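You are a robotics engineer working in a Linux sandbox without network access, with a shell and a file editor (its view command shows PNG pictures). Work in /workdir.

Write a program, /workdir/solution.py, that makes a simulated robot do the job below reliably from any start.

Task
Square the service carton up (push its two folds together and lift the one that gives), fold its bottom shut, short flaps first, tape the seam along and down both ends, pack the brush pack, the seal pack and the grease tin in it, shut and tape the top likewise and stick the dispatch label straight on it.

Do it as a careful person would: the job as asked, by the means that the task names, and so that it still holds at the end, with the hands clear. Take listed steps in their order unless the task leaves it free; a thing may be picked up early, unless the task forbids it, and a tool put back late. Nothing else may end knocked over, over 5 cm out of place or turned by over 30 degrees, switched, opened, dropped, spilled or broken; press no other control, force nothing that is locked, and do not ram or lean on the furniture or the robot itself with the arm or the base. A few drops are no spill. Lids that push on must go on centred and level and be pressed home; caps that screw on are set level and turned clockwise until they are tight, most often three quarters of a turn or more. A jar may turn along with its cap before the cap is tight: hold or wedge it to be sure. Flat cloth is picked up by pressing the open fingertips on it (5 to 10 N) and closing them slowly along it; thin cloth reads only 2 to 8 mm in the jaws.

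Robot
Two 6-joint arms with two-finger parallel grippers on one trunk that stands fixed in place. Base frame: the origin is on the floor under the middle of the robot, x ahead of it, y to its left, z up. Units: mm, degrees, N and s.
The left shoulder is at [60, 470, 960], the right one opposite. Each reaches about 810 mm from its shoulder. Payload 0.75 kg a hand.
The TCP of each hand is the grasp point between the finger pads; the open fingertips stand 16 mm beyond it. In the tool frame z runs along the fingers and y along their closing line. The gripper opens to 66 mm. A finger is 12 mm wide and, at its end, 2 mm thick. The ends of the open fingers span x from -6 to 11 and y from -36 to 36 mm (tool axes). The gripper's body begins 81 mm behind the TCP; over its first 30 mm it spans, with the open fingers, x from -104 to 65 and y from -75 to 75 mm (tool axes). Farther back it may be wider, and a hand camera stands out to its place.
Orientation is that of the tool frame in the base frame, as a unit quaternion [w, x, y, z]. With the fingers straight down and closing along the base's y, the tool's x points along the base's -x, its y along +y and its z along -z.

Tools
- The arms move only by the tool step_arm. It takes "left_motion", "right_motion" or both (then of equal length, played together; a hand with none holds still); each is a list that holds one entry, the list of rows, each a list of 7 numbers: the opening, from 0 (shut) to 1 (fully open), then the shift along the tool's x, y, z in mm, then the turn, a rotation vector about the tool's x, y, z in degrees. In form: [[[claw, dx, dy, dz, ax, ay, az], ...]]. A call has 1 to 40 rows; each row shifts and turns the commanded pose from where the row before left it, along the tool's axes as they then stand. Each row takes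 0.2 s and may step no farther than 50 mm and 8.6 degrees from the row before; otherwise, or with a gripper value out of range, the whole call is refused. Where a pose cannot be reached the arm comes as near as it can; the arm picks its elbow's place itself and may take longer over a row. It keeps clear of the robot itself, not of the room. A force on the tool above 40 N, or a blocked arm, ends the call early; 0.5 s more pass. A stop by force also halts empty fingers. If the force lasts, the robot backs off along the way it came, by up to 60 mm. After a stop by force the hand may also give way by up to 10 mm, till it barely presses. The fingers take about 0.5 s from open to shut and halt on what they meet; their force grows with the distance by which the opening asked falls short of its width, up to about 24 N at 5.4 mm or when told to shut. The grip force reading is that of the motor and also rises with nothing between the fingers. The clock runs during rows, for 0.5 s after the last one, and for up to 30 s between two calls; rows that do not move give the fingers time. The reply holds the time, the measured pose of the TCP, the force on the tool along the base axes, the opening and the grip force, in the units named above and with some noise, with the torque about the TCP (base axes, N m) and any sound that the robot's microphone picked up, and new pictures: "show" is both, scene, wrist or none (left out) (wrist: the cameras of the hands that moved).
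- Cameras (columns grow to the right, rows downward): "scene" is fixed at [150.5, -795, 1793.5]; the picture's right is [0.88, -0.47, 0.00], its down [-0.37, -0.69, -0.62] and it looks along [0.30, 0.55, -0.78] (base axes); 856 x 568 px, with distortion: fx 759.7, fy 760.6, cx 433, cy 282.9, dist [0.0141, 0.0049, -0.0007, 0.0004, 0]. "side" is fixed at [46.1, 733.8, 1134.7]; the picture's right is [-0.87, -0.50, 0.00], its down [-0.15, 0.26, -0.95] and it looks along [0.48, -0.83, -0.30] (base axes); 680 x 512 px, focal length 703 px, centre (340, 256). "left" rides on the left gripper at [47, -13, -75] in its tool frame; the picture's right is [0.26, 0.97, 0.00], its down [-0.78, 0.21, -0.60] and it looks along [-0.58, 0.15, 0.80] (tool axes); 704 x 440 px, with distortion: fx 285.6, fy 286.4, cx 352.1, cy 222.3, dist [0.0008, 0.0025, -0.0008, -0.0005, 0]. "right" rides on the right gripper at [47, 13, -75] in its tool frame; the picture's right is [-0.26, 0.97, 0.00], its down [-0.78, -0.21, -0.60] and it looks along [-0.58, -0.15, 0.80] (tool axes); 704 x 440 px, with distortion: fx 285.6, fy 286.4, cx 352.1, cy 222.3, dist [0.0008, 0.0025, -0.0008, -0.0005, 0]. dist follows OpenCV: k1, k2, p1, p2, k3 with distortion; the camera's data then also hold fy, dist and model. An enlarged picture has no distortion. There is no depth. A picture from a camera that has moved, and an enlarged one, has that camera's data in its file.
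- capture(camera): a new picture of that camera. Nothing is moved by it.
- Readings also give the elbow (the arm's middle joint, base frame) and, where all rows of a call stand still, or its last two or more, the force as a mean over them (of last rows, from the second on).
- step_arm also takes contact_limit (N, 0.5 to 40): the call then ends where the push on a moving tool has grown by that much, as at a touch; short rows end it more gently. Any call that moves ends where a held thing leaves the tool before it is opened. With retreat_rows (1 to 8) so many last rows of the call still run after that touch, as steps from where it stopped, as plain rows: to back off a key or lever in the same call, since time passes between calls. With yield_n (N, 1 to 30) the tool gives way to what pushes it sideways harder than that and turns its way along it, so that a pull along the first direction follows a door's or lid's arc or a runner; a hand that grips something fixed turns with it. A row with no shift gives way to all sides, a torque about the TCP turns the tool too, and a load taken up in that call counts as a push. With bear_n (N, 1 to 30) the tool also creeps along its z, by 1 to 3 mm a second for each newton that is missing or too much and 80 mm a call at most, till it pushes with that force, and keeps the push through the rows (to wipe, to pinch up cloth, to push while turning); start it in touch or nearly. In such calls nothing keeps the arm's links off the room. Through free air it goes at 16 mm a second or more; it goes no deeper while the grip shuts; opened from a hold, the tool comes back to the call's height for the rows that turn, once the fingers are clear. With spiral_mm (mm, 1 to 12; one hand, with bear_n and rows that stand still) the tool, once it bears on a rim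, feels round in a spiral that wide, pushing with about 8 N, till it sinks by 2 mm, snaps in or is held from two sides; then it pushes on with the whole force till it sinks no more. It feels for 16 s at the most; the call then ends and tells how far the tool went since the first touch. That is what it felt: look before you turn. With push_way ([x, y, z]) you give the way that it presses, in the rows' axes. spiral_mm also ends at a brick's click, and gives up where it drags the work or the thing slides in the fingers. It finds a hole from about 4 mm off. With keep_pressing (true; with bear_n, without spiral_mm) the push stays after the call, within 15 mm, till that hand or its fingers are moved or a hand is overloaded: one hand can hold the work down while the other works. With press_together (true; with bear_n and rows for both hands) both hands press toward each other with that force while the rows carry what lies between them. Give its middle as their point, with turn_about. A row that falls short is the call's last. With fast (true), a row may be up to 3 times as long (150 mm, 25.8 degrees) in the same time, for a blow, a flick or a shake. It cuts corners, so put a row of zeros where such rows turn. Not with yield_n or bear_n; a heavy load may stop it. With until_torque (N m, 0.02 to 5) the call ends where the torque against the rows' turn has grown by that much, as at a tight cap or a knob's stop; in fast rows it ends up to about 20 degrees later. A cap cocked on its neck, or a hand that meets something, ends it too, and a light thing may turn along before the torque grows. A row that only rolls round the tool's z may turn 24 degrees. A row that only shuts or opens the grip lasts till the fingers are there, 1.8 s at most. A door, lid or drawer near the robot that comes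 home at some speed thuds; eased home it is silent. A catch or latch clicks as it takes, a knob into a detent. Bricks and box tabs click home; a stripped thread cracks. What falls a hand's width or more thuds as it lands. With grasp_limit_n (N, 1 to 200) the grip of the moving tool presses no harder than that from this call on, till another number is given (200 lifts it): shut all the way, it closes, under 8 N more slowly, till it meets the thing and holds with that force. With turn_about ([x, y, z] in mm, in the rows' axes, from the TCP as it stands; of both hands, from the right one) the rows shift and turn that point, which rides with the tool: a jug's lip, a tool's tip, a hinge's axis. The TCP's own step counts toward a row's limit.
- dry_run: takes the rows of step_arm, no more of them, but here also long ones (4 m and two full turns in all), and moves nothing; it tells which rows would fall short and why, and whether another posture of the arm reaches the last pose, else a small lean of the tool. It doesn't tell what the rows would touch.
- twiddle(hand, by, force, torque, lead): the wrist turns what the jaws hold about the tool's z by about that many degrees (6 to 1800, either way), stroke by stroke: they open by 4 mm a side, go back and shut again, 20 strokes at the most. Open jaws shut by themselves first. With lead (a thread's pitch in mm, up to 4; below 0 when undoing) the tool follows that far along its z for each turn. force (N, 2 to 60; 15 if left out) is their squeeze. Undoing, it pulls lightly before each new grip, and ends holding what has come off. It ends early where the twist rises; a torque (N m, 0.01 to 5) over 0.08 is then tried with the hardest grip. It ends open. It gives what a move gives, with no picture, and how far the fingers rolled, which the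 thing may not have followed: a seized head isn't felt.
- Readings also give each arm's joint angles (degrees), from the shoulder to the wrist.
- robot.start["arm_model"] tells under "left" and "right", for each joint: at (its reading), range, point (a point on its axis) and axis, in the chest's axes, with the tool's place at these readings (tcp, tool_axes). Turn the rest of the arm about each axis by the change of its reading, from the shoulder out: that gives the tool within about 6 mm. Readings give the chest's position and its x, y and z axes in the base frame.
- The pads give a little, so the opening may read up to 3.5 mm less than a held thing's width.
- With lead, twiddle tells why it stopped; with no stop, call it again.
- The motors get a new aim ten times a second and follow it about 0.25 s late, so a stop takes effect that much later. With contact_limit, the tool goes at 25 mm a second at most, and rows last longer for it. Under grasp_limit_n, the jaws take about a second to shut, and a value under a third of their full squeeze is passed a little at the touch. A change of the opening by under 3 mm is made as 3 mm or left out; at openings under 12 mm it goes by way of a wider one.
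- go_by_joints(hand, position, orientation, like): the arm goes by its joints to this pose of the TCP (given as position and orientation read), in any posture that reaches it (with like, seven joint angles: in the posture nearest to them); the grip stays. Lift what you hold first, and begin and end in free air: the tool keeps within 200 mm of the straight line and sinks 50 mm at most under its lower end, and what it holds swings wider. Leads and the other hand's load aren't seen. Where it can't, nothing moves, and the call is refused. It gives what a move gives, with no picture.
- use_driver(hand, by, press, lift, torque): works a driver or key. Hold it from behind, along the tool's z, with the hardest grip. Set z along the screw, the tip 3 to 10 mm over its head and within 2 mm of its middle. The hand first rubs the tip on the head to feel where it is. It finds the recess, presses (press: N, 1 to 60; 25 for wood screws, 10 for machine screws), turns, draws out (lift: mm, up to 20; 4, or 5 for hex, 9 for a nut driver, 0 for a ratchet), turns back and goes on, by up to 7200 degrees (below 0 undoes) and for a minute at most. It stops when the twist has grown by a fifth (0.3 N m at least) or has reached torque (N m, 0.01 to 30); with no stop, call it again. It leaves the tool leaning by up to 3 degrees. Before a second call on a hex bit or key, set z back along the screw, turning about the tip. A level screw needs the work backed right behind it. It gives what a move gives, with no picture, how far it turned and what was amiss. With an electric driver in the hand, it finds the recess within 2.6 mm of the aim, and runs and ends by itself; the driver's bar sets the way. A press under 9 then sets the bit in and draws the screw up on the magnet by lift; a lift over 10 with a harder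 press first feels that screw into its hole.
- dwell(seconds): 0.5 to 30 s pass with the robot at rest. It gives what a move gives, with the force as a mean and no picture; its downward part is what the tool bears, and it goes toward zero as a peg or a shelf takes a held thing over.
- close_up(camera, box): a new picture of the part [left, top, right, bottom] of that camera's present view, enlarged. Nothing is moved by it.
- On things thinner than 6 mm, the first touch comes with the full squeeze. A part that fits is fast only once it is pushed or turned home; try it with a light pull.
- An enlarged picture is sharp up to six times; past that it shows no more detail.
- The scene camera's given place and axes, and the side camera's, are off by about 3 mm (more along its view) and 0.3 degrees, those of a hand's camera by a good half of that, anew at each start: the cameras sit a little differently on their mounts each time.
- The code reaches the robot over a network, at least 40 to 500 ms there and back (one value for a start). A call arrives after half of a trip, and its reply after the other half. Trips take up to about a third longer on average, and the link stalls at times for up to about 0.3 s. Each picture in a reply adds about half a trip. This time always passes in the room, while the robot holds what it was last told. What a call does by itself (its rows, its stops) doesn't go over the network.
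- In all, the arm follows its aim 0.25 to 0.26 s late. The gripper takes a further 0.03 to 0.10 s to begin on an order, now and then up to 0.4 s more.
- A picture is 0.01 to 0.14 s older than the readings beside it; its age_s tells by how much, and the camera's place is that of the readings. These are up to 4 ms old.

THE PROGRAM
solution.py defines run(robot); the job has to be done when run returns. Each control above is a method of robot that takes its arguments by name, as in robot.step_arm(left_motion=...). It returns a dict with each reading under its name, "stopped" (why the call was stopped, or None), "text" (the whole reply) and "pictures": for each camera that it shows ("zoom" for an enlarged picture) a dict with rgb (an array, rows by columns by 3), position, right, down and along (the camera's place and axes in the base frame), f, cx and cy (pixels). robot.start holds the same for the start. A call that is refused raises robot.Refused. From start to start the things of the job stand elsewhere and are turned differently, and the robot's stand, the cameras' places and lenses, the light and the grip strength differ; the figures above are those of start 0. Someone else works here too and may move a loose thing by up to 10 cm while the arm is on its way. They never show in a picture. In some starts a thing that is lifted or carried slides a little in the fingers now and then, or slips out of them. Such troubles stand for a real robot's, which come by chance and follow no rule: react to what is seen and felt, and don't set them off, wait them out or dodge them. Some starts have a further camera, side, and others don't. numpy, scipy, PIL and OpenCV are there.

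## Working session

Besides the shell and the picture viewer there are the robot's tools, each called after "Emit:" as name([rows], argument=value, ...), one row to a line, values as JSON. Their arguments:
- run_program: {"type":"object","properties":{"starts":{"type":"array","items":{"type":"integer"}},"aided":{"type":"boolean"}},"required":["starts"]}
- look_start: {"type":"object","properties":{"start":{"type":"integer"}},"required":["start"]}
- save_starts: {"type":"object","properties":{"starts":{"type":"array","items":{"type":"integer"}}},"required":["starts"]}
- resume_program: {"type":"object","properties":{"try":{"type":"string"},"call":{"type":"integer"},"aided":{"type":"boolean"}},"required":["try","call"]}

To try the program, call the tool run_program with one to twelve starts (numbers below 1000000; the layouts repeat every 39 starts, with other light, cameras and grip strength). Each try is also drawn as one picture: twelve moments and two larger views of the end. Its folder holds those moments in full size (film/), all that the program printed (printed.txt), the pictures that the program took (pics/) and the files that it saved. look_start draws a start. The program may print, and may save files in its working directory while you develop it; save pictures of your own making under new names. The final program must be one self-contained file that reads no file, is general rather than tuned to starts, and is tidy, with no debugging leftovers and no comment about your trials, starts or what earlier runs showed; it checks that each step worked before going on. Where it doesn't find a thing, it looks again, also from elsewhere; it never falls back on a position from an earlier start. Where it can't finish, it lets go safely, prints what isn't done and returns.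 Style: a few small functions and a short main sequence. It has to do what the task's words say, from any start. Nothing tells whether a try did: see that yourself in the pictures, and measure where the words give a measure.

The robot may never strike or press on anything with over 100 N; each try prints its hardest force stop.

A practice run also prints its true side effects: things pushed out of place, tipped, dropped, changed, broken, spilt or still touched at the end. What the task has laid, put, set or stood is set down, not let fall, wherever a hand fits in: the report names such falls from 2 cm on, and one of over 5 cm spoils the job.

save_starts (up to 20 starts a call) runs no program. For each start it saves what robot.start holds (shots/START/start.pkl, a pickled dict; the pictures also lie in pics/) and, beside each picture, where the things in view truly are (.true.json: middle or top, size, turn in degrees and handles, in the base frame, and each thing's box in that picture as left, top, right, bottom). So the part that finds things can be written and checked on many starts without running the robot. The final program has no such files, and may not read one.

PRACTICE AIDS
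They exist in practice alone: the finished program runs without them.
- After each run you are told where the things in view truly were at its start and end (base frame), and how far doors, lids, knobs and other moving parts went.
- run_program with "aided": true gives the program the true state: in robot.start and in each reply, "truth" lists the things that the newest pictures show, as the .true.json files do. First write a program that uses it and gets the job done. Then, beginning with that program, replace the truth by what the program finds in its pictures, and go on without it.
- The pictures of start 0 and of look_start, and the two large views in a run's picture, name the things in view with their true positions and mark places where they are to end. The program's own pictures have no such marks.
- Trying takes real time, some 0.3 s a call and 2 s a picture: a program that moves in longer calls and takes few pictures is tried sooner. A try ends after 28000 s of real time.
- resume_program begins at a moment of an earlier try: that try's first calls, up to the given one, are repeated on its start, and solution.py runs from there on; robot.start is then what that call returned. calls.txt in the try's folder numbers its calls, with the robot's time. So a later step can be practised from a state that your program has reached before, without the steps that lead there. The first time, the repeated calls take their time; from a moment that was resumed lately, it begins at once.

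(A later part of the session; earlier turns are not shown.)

```bash
cd /workdir && ls && wc -l src/*
```

```text
__pycache__
bak
cfg.txt
dev
l.sh
ls_true.py
m.sh
mk.sh
pics
r.sh
runs
shots
solution.py
src
start0
  130 src/a_kin.py
   88 src/b_cam.py
   81 src/c_fit.py
  202 src/d_rig.py
  126 src/e_things.py
   90 src/f_survey.py
   80 src/g_carton.py
   58 src/h_site.py
   81 src/i_packs.py
  190 src/j_square.py
  165 src/k_close.py
   24 src/y_main.py
 1315 total
```

```bash
cd /workdir && cat src/a_kin* src/b_cam* src/c_fit*
```

```text
"""Erect, tape, pack, close and label the service carton."""
import itertools

import cv2
import numpy as np
from scipy.optimize import least_squares
from scipy.spatial.transform import Rotation

X, Y, Z = np.eye(3)
TABLE = 740.0


class Failed(Exception):
    """A step did not work and cannot be put right."""


# ---------------------------------------------------------------- geometry

def V(*a):
    return np.array(a, float)


def norm(v):
    return float(np.linalg.norm(v))


def unit(v):
    return v / norm(v)


def rot(v):
    return Rotation.from_rotvec(v, degrees=True).as_matrix()


def rotvec(R):
    return Rotation.from_matrix(R).as_rotvec(degrees=True)


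def cs(a):
    return np.cos(np.radians(a)), np.sin(np.radians(a))


def az(a):
    return V(*cs(a), 0)


def bearing(v):
    return np.degrees(np.arctan2(v[1], v[0]))


def wrap(a, period=360):
    return (a + period / 2) % period - period / 2


def aim(a, tilt):
    """Direction that leans from straight down toward the bearing a."""
    c, s = cs(tilt)
    return s * az(a) - c * Z


def tool(z, x=None, y=None):
    """Tool axes with the fingers along z, and x or y as near as possible to what is given."""
    z = unit(z)
    x = unit(np.cross(y, z) if x is None else x - z * (z @ x))
    return np.stack([x, np.cross(z, x), z], 1)


def tip(p, R, y=0):
    """Hand pose that puts the fingertip (y mm off the middle) at p."""
    return p - R @ V(2, y, 16), R


# ---------------------------------------------------------------- arm kinematics

SHOULDER = {"left": V(60, 470, 960), "right": V(60, -470, 960)}
LOW, HIGH = V(-175, -104, 2, -175, -105, -175), V(175, 70, 178, 175, 126, 175)
STIFFNESS = V(150, 250, 300, 79, 70, 10.4)      # N m / rad
FRICTION = V(.25, .85, .5, .25, .3, .25)        # degrees by which a moving joint trails
LINKS = [0 * X, V(60, 0, 300), 300 * X, 0 * X, 200 * X, 0 * X]


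def chain(side, q):
    """Joint axes, joint points, and the pose of the TCP."""
    s = 1 if side == "right" else -1
    own = np.array([s * Z, Y, Y, s * X, Y, s * X])
    p, R, axes, points = SHOULDER[side], np.eye(3), [], []
    for a, turn, link in zip(own, rot(own * (q - V(0, 0, 90, 0, 0, 0))[:, None]), LINKS):
        axes.append(R @ a)
        points.append(p)
        R = R @ turn
        p = p + R @ link
    return np.array(axes), np.array(points), p, np.stack([-R[:, 2], R[:, 1], R[:, 0]], 1)


def fk(side, q):
    return chain(side, q)[2:]


def ik(side, p, R, flip=False):
    """Joint angles for a pose; flip picks the wrist posture that is bent upward."""
    w = p - 200 * R[:, 2] - SHOULDER[side]
    bend = np.arccos(np.clip((w @ w - 305.9 ** 2 - 300 ** 2) / (2 * 305.9 * 300), -1, 1))
    lean = np.arctan2(norm(w[:2]), w[2]) - np.arctan2(300 * np.sin(bend), 305.9 + 300 * np.cos(bend))
    shoulder, elbow = np.degrees(lean) - 11.31, np.degrees(bend) + 11.31
    M = (rot(Z * bearing(w)) @ rot(Y * (shoulder + elbow - 90))).T @ np.stack([R[:, 2], R[:, 1], -R[:, 0]], 1)
    roll, pitch, twist = np.degrees([np.arctan2(M[1, 0], -M[2, 0]), np.arccos(np.clip(M[0, 0], -1, 1)),
                                     np.arctan2(M[0, 1], M[0, 2])])
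    if flip:
        roll, pitch, twist = wrap(roll + 180), -pitch, wrap(twist + 180)
    s = 1 if side == "right" else -1
    return V(s * bearing(w), shoulder, elbow, s * roll, pitch, s * twist)


def ik_near(side, p, R, q0):
    both = [q0 + wrap(ik(side, p, R, flip) - q0) for flip in (False, True)]
    return min(both, key=lambda q: np.abs(q - q0).sum())


def slack(q):
    """Degrees left to the nearest joint limit or to the stretched elbow."""
    return min((q - LOW).min(), (HIGH - q).min(), q[2] - 22)


def shifted(side, q, error, p, R):
    """Where a frame on the hand truly is; error holds the joints' offsets (6) and the shoulder's (3)."""
    (p0, R0), (p1, R1) = fk(side, q), fk(side, q + error[:6])
    M = R1 @ R0.T
    return p1 + error[6:] + M @ (p - p0), M @ R


# ---------------------------------------------------------------- cameras

class View:
    """A picture with its camera; q holds the joint readings if it rides on a hand."""

    def __init__(self, name, pic, q=None):
        self.name, self.q, self.rgb = name, q, np.ascontiguousarray(pic["rgb"])
        self.K = np.array([[pic["f"], 0, pic["cx"]], [0, pic.get("fy", pic["f"]), pic["cy"]], [0, 0, 1]])
        self.dist = V(*pic.get("dist", [0] * 5))
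        self.given = V(*pic["position"]), np.stack([pic["right"], pic["down"], pic["along"]], 1)
        self.p, self.R = self.given
        self.log = np.log(cv2.GaussianBlur(np.float32(self.rgb), (0, 0), .7) + 12)

    def correct(self, errors):
        """errors[name]: turn (3) and shift (3) of the camera on its mount, then the arm's errors."""
        (p, R), e = self.given, errors[self.name]
        p, R = p + R @ e[3:6], R @ rot(e[:3])
        self.p, self.R = (p, R) if self.q is None else shifted(self.name, self.q, e[6:], p, R)
        self.wood = errors.get(self.name + " wood")
        return self

    def project(self, P):
        d = (P - self.p) @ self.R
        z = np.maximum(d[..., 2], 1)
        x, y = np.clip(d[..., 0] / z, -3, 3), np.clip(d[..., 1] / z, -3, 3)
        k1, k2, p1, p2, k3 = self.dist
        r = np.minimum(x * x + y * y, 2.5)
        s = 1 + r * (k1 + r * (k2 + r * k3))
        x, y = x * s + 2 * p1 * x * y + p2 * (r + 2 * x * x), y * s + p1 * (r + 2 * y * y) + 2 * p2 * x * y
        return np.stack([x * self.K[0, 0] + self.K[0, 2], y * self.K[1, 1] + self.K[1, 2]], -1)

    def rays(self, uv):
        """Directions of pixels in the camera's own axes."""
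        n = cv2.undistortPoints(np.float64(uv).reshape(-1, 1, 2), self.K, self.dist).reshape(-1, 2)
        return np.c_[n, np.ones(len(n))]

    def on_plane(self, uv, z):
        d = self.rays(uv) @ self.R.T
        return self.p + d * (z - self.p[2]) / d[:, 2:]


def match_features(views):
    """Rows (view i, view j, ray in i, ray in j) of points that two views share."""
    sift, found, rows = cv2.SIFT_create(1200, contrastThreshold=.02), [], []
    for v in views:
        grey = cv2.cvtColor(v.rgb, cv2.COLOR_RGB2GRAY)
        lit = cv2.blur(grey, (9, 9)) > .33 * np.percentile(grey, 85)
        points, d = sift.detectAndCompute(grey, lit.astype(np.uint8))
        found.append((v.rays([k.pt for k in points]), np.sqrt(d / d.sum(1, keepdims=True))))
    for i, j in itertools.combinations(range(len(views)), 2):
        pairs = cv2.BFMatcher().knnMatch(found[i][1], found[j][1], 2)
        m = np.array([(a.queryIdx, a.trainIdx) for a, b in pairs if a.distance < .72 * b.distance])
        if len(m) < 15 or norm(views[i].p - views[j].p) < 40:
            continue
        a, b = found[i][0][m[:, 0]], found[j][0][m[:, 1]]
        good = cv2.findEssentialMat(a[:, :2], b[:, :2], np.eye(3), cv2.RANSAC, .999, .003)[1]
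        good = np.flatnonzero(good) if good is not None else []
        if len(good) >= 15:
            rows += [(i, j, *a[k], *b[k]) for k in good[::len(good) // 30 + 1]]
    return np.array(rows)


def calibrate(views):
    """Joint offsets and camera mount errors that make the rays to shared points meet."""
    m = match_features(views)
    if len(m) < 300:
        raise Failed("the cameras see too little to calibrate the arms")
    i, j = m[:, :2].T.astype(int)
    hand = [.12] * 3 + [1.2] * 3 + [1, .7, .7, 2.5, 2.5, 2.5] + [5, 2, 2]
    spread = V(*hand, *hand, *[.25] * 3, 2.5, 2.5, 5)

    def errors(x):
        return dict(zip(("left", "right", "scene"), np.split(x * spread, [15, 30])))

    def residual(x, scale):
        e = errors(x)
        p, R = map(np.array, zip(*[(v.correct(e).p, v.R) for v in views]))
        a, b = np.einsum("nij,nj->ni", R[i], m[:, 2:5]), np.einsum("nij,nj->ni", R[j], m[:, 5:])
        na, nb = np.cross(p[i] - p[j], a), np.cross(p[i] - p[j], b)
        r = 286 * (na * b).sum(1) / np.sqrt((na * na + nb * nb).sum(1)) / scale
        return np.r_[np.sign(r) * np.sqrt(np.log1p(r * r)) * .7, x]

    x = np.zeros(len(spread))
    for scale in (8, 2, .6):
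        x = least_squares(residual, x, args=(scale,), max_nfev=15).x
    return errors(x)


# ---------------------------------------------------------------- fitting shapes to pictures

def colours(view, P):
    """Log colour that the view shows at the points P; nan outside the picture."""
    uv = np.float32(view.project(P)).reshape(-1, P.shape[-2], 2)
    found = [cv2.remap(view.log, part[..., 0], part[..., 1], cv2.INTER_LINEAR, borderValue=[np.nan] * 3)
             for part in np.array_split(uv, len(uv) // 30000 + 1)]
    return np.concatenate(found).reshape(P.shape)


def hidden(eye, P, faces):
    """Which of the points lie behind one of the parallelograms."""
    o, a, b = faces[:, 0], faces[:, 1] - faces[:, 0], faces[:, 3] - faces[:, 0]
    n = np.cross(a, b)
    d = eye - P
    far = np.linalg.norm(d, axis=1)[:, None]
    t = ((o * n).sum(1) - P @ n.T) / (d @ n.T + 1e-9)
    hit = P[:, None] + t[..., None] * d[:, None] - o
    nn = (n * n).sum(1)
    i, j = (np.cross(hit, b) * n).sum(2) / nn, (np.cross(a, hit) * n).sum(2) / nn
    return ((t * far > 6) & (t < 1) & (np.minimum(i, j) > .01) & (np.maximum(i, j) < .99)).any(1)


def fit_edges(views, model, x, spread, reach=36):
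    """Parameters near x that lay the model's edges on edges in the views, and the share of them that is seen.

    model(x) gives its edges (n, 2, 3) and the faces (m, 4, 3) that may hide them."""
    x0, x, spread, rng = V(*x), V(*x), V(*spread), np.random.default_rng(0)
    ends = model(x)[0]
    cuts = [np.arange(4, norm(b - a) - 3, 8) / norm(b - a) for a, b in ends]
    which, part = np.repeat(np.arange(len(ends)), list(map(len, cuts))), np.concatenate(cuts)[:, None]

    def points(x):
        e = model(x)[0][which]
        return e[:, 0] * (1 - part) + e[:, 1] * part

    for width, blurs in ((1, (5, 4, 3, 3, 2, 2, 1.5, 1.5)), (.25, (1.5, 1.2, 1, 1, .7, .7))):
        P, (ends, faces) = points(x), model(x)
        along = ends[which, 1] - ends[which, 0]
        along /= np.linalg.norm(along, axis=1)[:, None]
        moves = np.array([(points(x + d * .1) - P) * 10 for d in np.diag(spread)])
        profiles, gains = [], []
        for v in views:
            across = np.cross(along, P - v.p)
            across /= np.linalg.norm(across, axis=1)[:, None]
            grid = (P[:, None, None] + along[:, None, None] * V(-4, -2, 0, 2, 4)[:, None, None]
                    + across[:, None, None] * np.arange(-reach - 1, reach + 2)[:, None])
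            c = colours(v, grid).mean(1)
            step = c[:, 2:] - c[:, :-2]
            grey = step.mean(2, keepdims=True)
            g = (grey[..., 0] ** 2 + 4 * ((step - grey) ** 2).sum(2)) / .08 ** 2
            seen = ~hidden(v.p, P, faces) & np.isfinite(g[:, reach]) & ((P - v.p) @ v.R[:, 2] > 30)
            profiles.append(np.nan_to_num(g / (1 + g))[seen])
            gains.append((moves * across).sum(2)[:, seen])
        profiles, gains = np.float32(np.concatenate(profiles)), np.float32(np.concatenate(gains, 1))
        if len(profiles) < 20:
            return x, 0.0
        profiles -= cv2.blur(profiles, (15, 1)) * .7
        mean, cov, rows = 0 * x, np.eye(len(x)) * width ** 2, np.arange(len(profiles))
        for blur in blurs:
            soft = cv2.GaussianBlur(profiles, (0, 1), blur, borderType=cv2.BORDER_CONSTANT) * max(1, blur) ** .5
            tries = rng.multivariate_normal(mean, cov, 1200)
            at = np.clip(np.float32(tries) @ gains + reach + .5, 0, 2 * reach).astype(int)
            score = soft[rows, at].sum(1) - .5 * ((tries + (x - x0) / spread) ** 2).sum(1)
            best = tries[np.argsort(score)[-40:]]
            mean, cov = best.mean(0), np.cov(best.T) * 1.5 + np.eye(len(x)) * 1e-4
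        x = x + mean * spread
    at = np.clip(mean @ gains + reach + .5, 0, 2 * reach).astype(int)
    return x, float((cv2.dilate(profiles, np.ones((1, 3)))[rows, at] > .15).mean())


def sheet(o, a, b):
    """Corners of the parallelogram that a and b span from o."""
    return np.array([o, o + a, o + a + b, o + b])


def outlined(faces):
    faces = np.array(faces)
    return np.stack([faces, np.roll(faces, -1, 1)], 2).reshape(-1, 2, 3), faces
```

```bash
cd /workdir && cat src/d_rig*
```

```text
# ---------------------------------------------------------------- the robot

OTHER = {"left": "right", "right": "left"}
DOWN = tool(-Z, x=-X)
PARK = V(-75, -25, 115, 0, 80, 0)
HOVER = 1050        # a hand at this height passes over everything


class Arm:
    """What is known of one arm. Poses are true ones: its errors are taken out on the way to the robot."""

    def __init__(self, side):
        self.side, self.error, self.opening = side, np.zeros(9), 66
        self.lag, self.push = np.zeros(6), np.zeros(3)

    def read(self, reply):
        w, *xyz = reply[self.side + "_orientation"]
        self.reading = ik_near(self.side, V(*reply[self.side + "_position"]), Rotation.from_quat([*xyz, w]).as_matrix(),
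                               np.delete(reply[self.side + "_joint angles"], 2))
        self.width = reply[self.side + "_width"]
        self.p, self.R = self.place(self.reading + self.error[:6])

    def place(self, q):
        p, R = fk(self.side, q)
        return p + self.error[6:], R

    def solve(self, p, R, flip=False):
        return ik(self.side, p - self.error[6:], R, flip)

    def reaches(self, p, R, flip=False, margin=4):
        wrist = (p - 200 * R[:, 2] - SHOULDER[self.side])[:2]
        return slack(self.solve(p, R, flip)) > margin and norm(wrist) > 200

    def above(self, p, R, height):
        """The place at that height over p, or as near to it as the arm reaches."""
        p = V(*p[:2], max(p[2], height))
        while self.solve(p, R)[2] < 30:
            p = p + 5 * unit((SHOULDER[self.side] - p + 200 * R[:, 2]) * V(1, 1, 0))
        return p

    def anchor(self):
        """Take the place where the arm has got to as the one it was sent to."""
        self.q = self.reading + self.error[:6]
        self.sent = self.command()

    def command(self):
        """Pose to ask for, so that the soft, rubbing joints reach q and press with the push."""
        axes, points, p, _ = chain(self.side, self.q)
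        give = np.degrees(np.cross(axes, p - points) @ self.push / 1000 / STIFFNESS)
        return fk(self.side, self.q - self.error[:6] + self.lag + give)

    def row(self, p, R, push):
        q = ik_near(self.side, p - self.error[6:], R, self.q)
        if slack(q) < -6 or np.abs(q - self.q).max() > 40:
            raise Failed(f"the {self.side} arm cannot reach {p.round()}")
        self.lag = np.clip(self.lag + (q - self.q) * FRICTION / .12, -FRICTION, FRICTION)
        self.q, self.push = q, push
        (p0, R0), (p1, R1) = self.sent, self.command()
        shift, turn = R0.T @ (p1 - p0), rotvec(R0.T @ R1)
        shift, turn = shift * min(1, 49.5 / (norm(shift) + 1e-9)), turn * min(1, 8.5 / (norm(turn) + 1e-9))
        self.sent = p0 + R0 @ shift, R0 @ rot(turn)
        return [float(v) for v in (min(self.opening / 66, 1), *shift, *turn)]


class Rig:
    """The two arms and their cameras."""

    def __init__(self, robot):
        self.robot, self.heard = robot, ""
        self.errors = {"left": np.zeros(15), "right": np.zeros(15), "scene": np.zeros(6)}
        self.arms = {side: Arm(side) for side in SHOULDER}
        self.left, self.right = self.arms["left"], self.arms["right"]
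        self.scene = View("scene", robot.capture(camera="scene")["pictures"]["scene"])
        self.reply = robot.start
        self.set_errors(self.errors)

    def set_errors(self, errors):
        self.errors = errors
        self.scene.correct(errors)
        for side, arm in self.arms.items():
            arm.error = errors[side][6:]
            arm.read(self.reply)
            arm.anchor()

    def call(self, name, **arguments):
        self.reply = getattr(self.robot, name)(**arguments)
        self.heard += "".join(line for line in self.reply["text"].splitlines() if "heard" in line)
        for arm in self.arms.values():
            arm.read(self.reply)
        return self.reply["stopped"] or ("out of reach" if "out of reach" in self.reply["text"] else None)

    def move(self, speed=150, turn=40, touching=False, left=None, right=None, **options):
        """Go through goals (p, R, push in N, opening in mm; the last two may be left out), both hands in step.

        Tells why it stopped early, if it did."""
        paths = {arm: path if isinstance(path, list) else [path]
                 for arm, path in ((self.left, left), (self.right, right)) if path is not None}
        rows = {arm: [] for arm in paths}
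        for arm in paths:
            if not touching and not arm.push.any():
                arm.anchor()
        for goals in zip(*paths.values()):
            legs = []
            for arm, (p, R, *rest) in zip(paths, goals):
                p0, R0 = arm.place(arm.q)
                push, arm.opening = rest + [0 * Z, arm.opening][len(rest):]
                legs.append((arm, p0, p - p0, R0, rotvec(R0.T @ R), arm.push, push - arm.push))
            n = int(max(max(norm(dp) / min(speed / 5, 28), norm(dr) / min(turn / 5, 6), norm(df) / 4)
                        for _, _, dp, _, dr, _, df in legs)) + 1
            for k in np.arange(1, n + 1) / n:
                for arm, p0, dp, R0, dr, f0, df in legs:
                    rows[arm].append(arm.row(p0 + k * dp, R0 @ rot(k * dr), f0 + k * df))
        for i in range(0, len(rows[arm]), 40):
            stopped = self.call("step_arm", **{a.side + "_motion": [r[i:i + 40]] for a, r in rows.items()}, **options)
            if stopped:
                for arm in paths:
                    arm.lag, arm.push = np.zeros(6), np.zeros(3)
                    arm.anchor()
                return stopped

    def go(self, *arguments, **options):
        """A move that has to run to its end."""
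        stopped = self.move(*arguments, **options)
        if stopped:
            raise Failed(f"a move was stopped: {stopped}")

    def grip(self, arm, width, force=200):
        arm.opening = width
        self.call("step_arm", **{arm.side + "_motion": [[[width / 66, 0, 0, 0, 0, 0, 0]] * 5]}, grasp_limit_n=force)

    def follow(self, arm, joints, speed=250):
        """Go through joint angles; where the wrist passes its straight posture, it has to hop by its joints."""
        bent = [q for q in joints if abs(q[4]) > 7 or q is joints[-1]]
        before = [q for q in bent if q[4] * arm.q[4] > 0]
        if before:
            self.go(speed, **{arm.side: [arm.place(q) for q in before]})
        if len(before) < len(bent):
            q = bent[len(before)] - arm.error[:6]
            p, R = fk(arm.side, q)
            self.call("go_by_joints", hand=arm.side, position=p.tolist(), like=np.insert(q, 2, 0).tolist(),
                      orientation=np.roll(Rotation.from_matrix(R).as_quat(), 1).tolist())
            arm.lag = np.zeros(6)
            self.go(speed, **{arm.side: [arm.place(q) for q in bent[len(before):]]})

    def swing(self, arm, p, R, flip=False, speed=250):
        """Go to a pose by the shortest way of the joints, with the hand held up on the way."""
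        q0, q1 = arm.reading + arm.error[:6], arm.solve(p, R, flip)
        joints = []
        for k in np.linspace(0, 1, int(np.abs(q1 - q0).max() / 3) + 2)[1:]:
            q = q0 + k * (q1 - q0)
            while arm.place(q)[0][2] < arm.p[2] + k * (p[2] - arm.p[2]) - 1:
                q[1] -= .2
            joints.append(q)
        self.follow(arm, joints, speed)

    def park(self, *arms):
        for arm in arms:
            if np.abs(arm.q - PARK).max() > 5:
                self.rise(arm)
                self.swing(arm, *arm.place(PARK))

    def rise(self, arm, height=HOVER):
        if arm.p[2] < height - 10:
            p = arm.above(arm.p, arm.R, height)
            self.go(**{arm.side: [(arm.p + (p - arm.p) * V(.15, .15, .6), arm.R), (p, arm.R)]})

    def hover(self, arm, p, R, flip=False, height=HOVER):
        """Take the hand up, over, and down to a pose in the open."""
        self.rise(arm, height)
        self.swing(arm, arm.above(p, R, height), R, flip)
        self.go(**{arm.side: (p, R)})

    def touch(self, arm, p, R, depth=14):
        """Go down through a pose till the hand meets something; tells how far above the pose that was."""
        self.go(**{arm.side: (p + 14 * Z, R)}, speed=80)
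        if not self.move(25, contact_limit=10, **{arm.side: (p - depth * Z, R)}):
            raise Failed(f"the {arm.side} hand touched nothing")
        return arm.p[2] - p[2]

    def view(self, arm):
        """A picture from the hand's camera."""
        self.call("dwell", seconds=.5)
        picture = self.robot.capture(camera=arm.side)["pictures"][arm.side]
        return View(arm.side, picture, arm.reading).correct(self.errors)

    def overview(self, centre=None, size=500):
        """A picture from the fixed camera, enlarged about a point if one is given."""
        if centre is None:
            return View("scene", self.robot.capture(camera="scene")["pictures"]["scene"]).correct(self.errors)
        frame = V(*self.scene.rgb.shape[1::-1])
        half = frame * min(.5, size * self.scene.K[0, 0] / norm(centre - self.scene.p) / frame[1] / 2)
        middle = np.clip(self.scene.project(centre), half, frame - half)
        box = [int(v) for v in (*(middle - half), *(middle + half))]
        return View("scene", self.robot.close_up(camera="scene", box=box)["pictures"]["zoom"]).correct(self.errors)


def eye(place, target, roll=0):
    """Hand pose that has its camera at that place, with the target in view beyond the fingers."""
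    R = tool(target - place, x=-X) @ rot(Z * roll) @ rot(Y * 25)
    return place - R @ V(47, 0, -75), R
```

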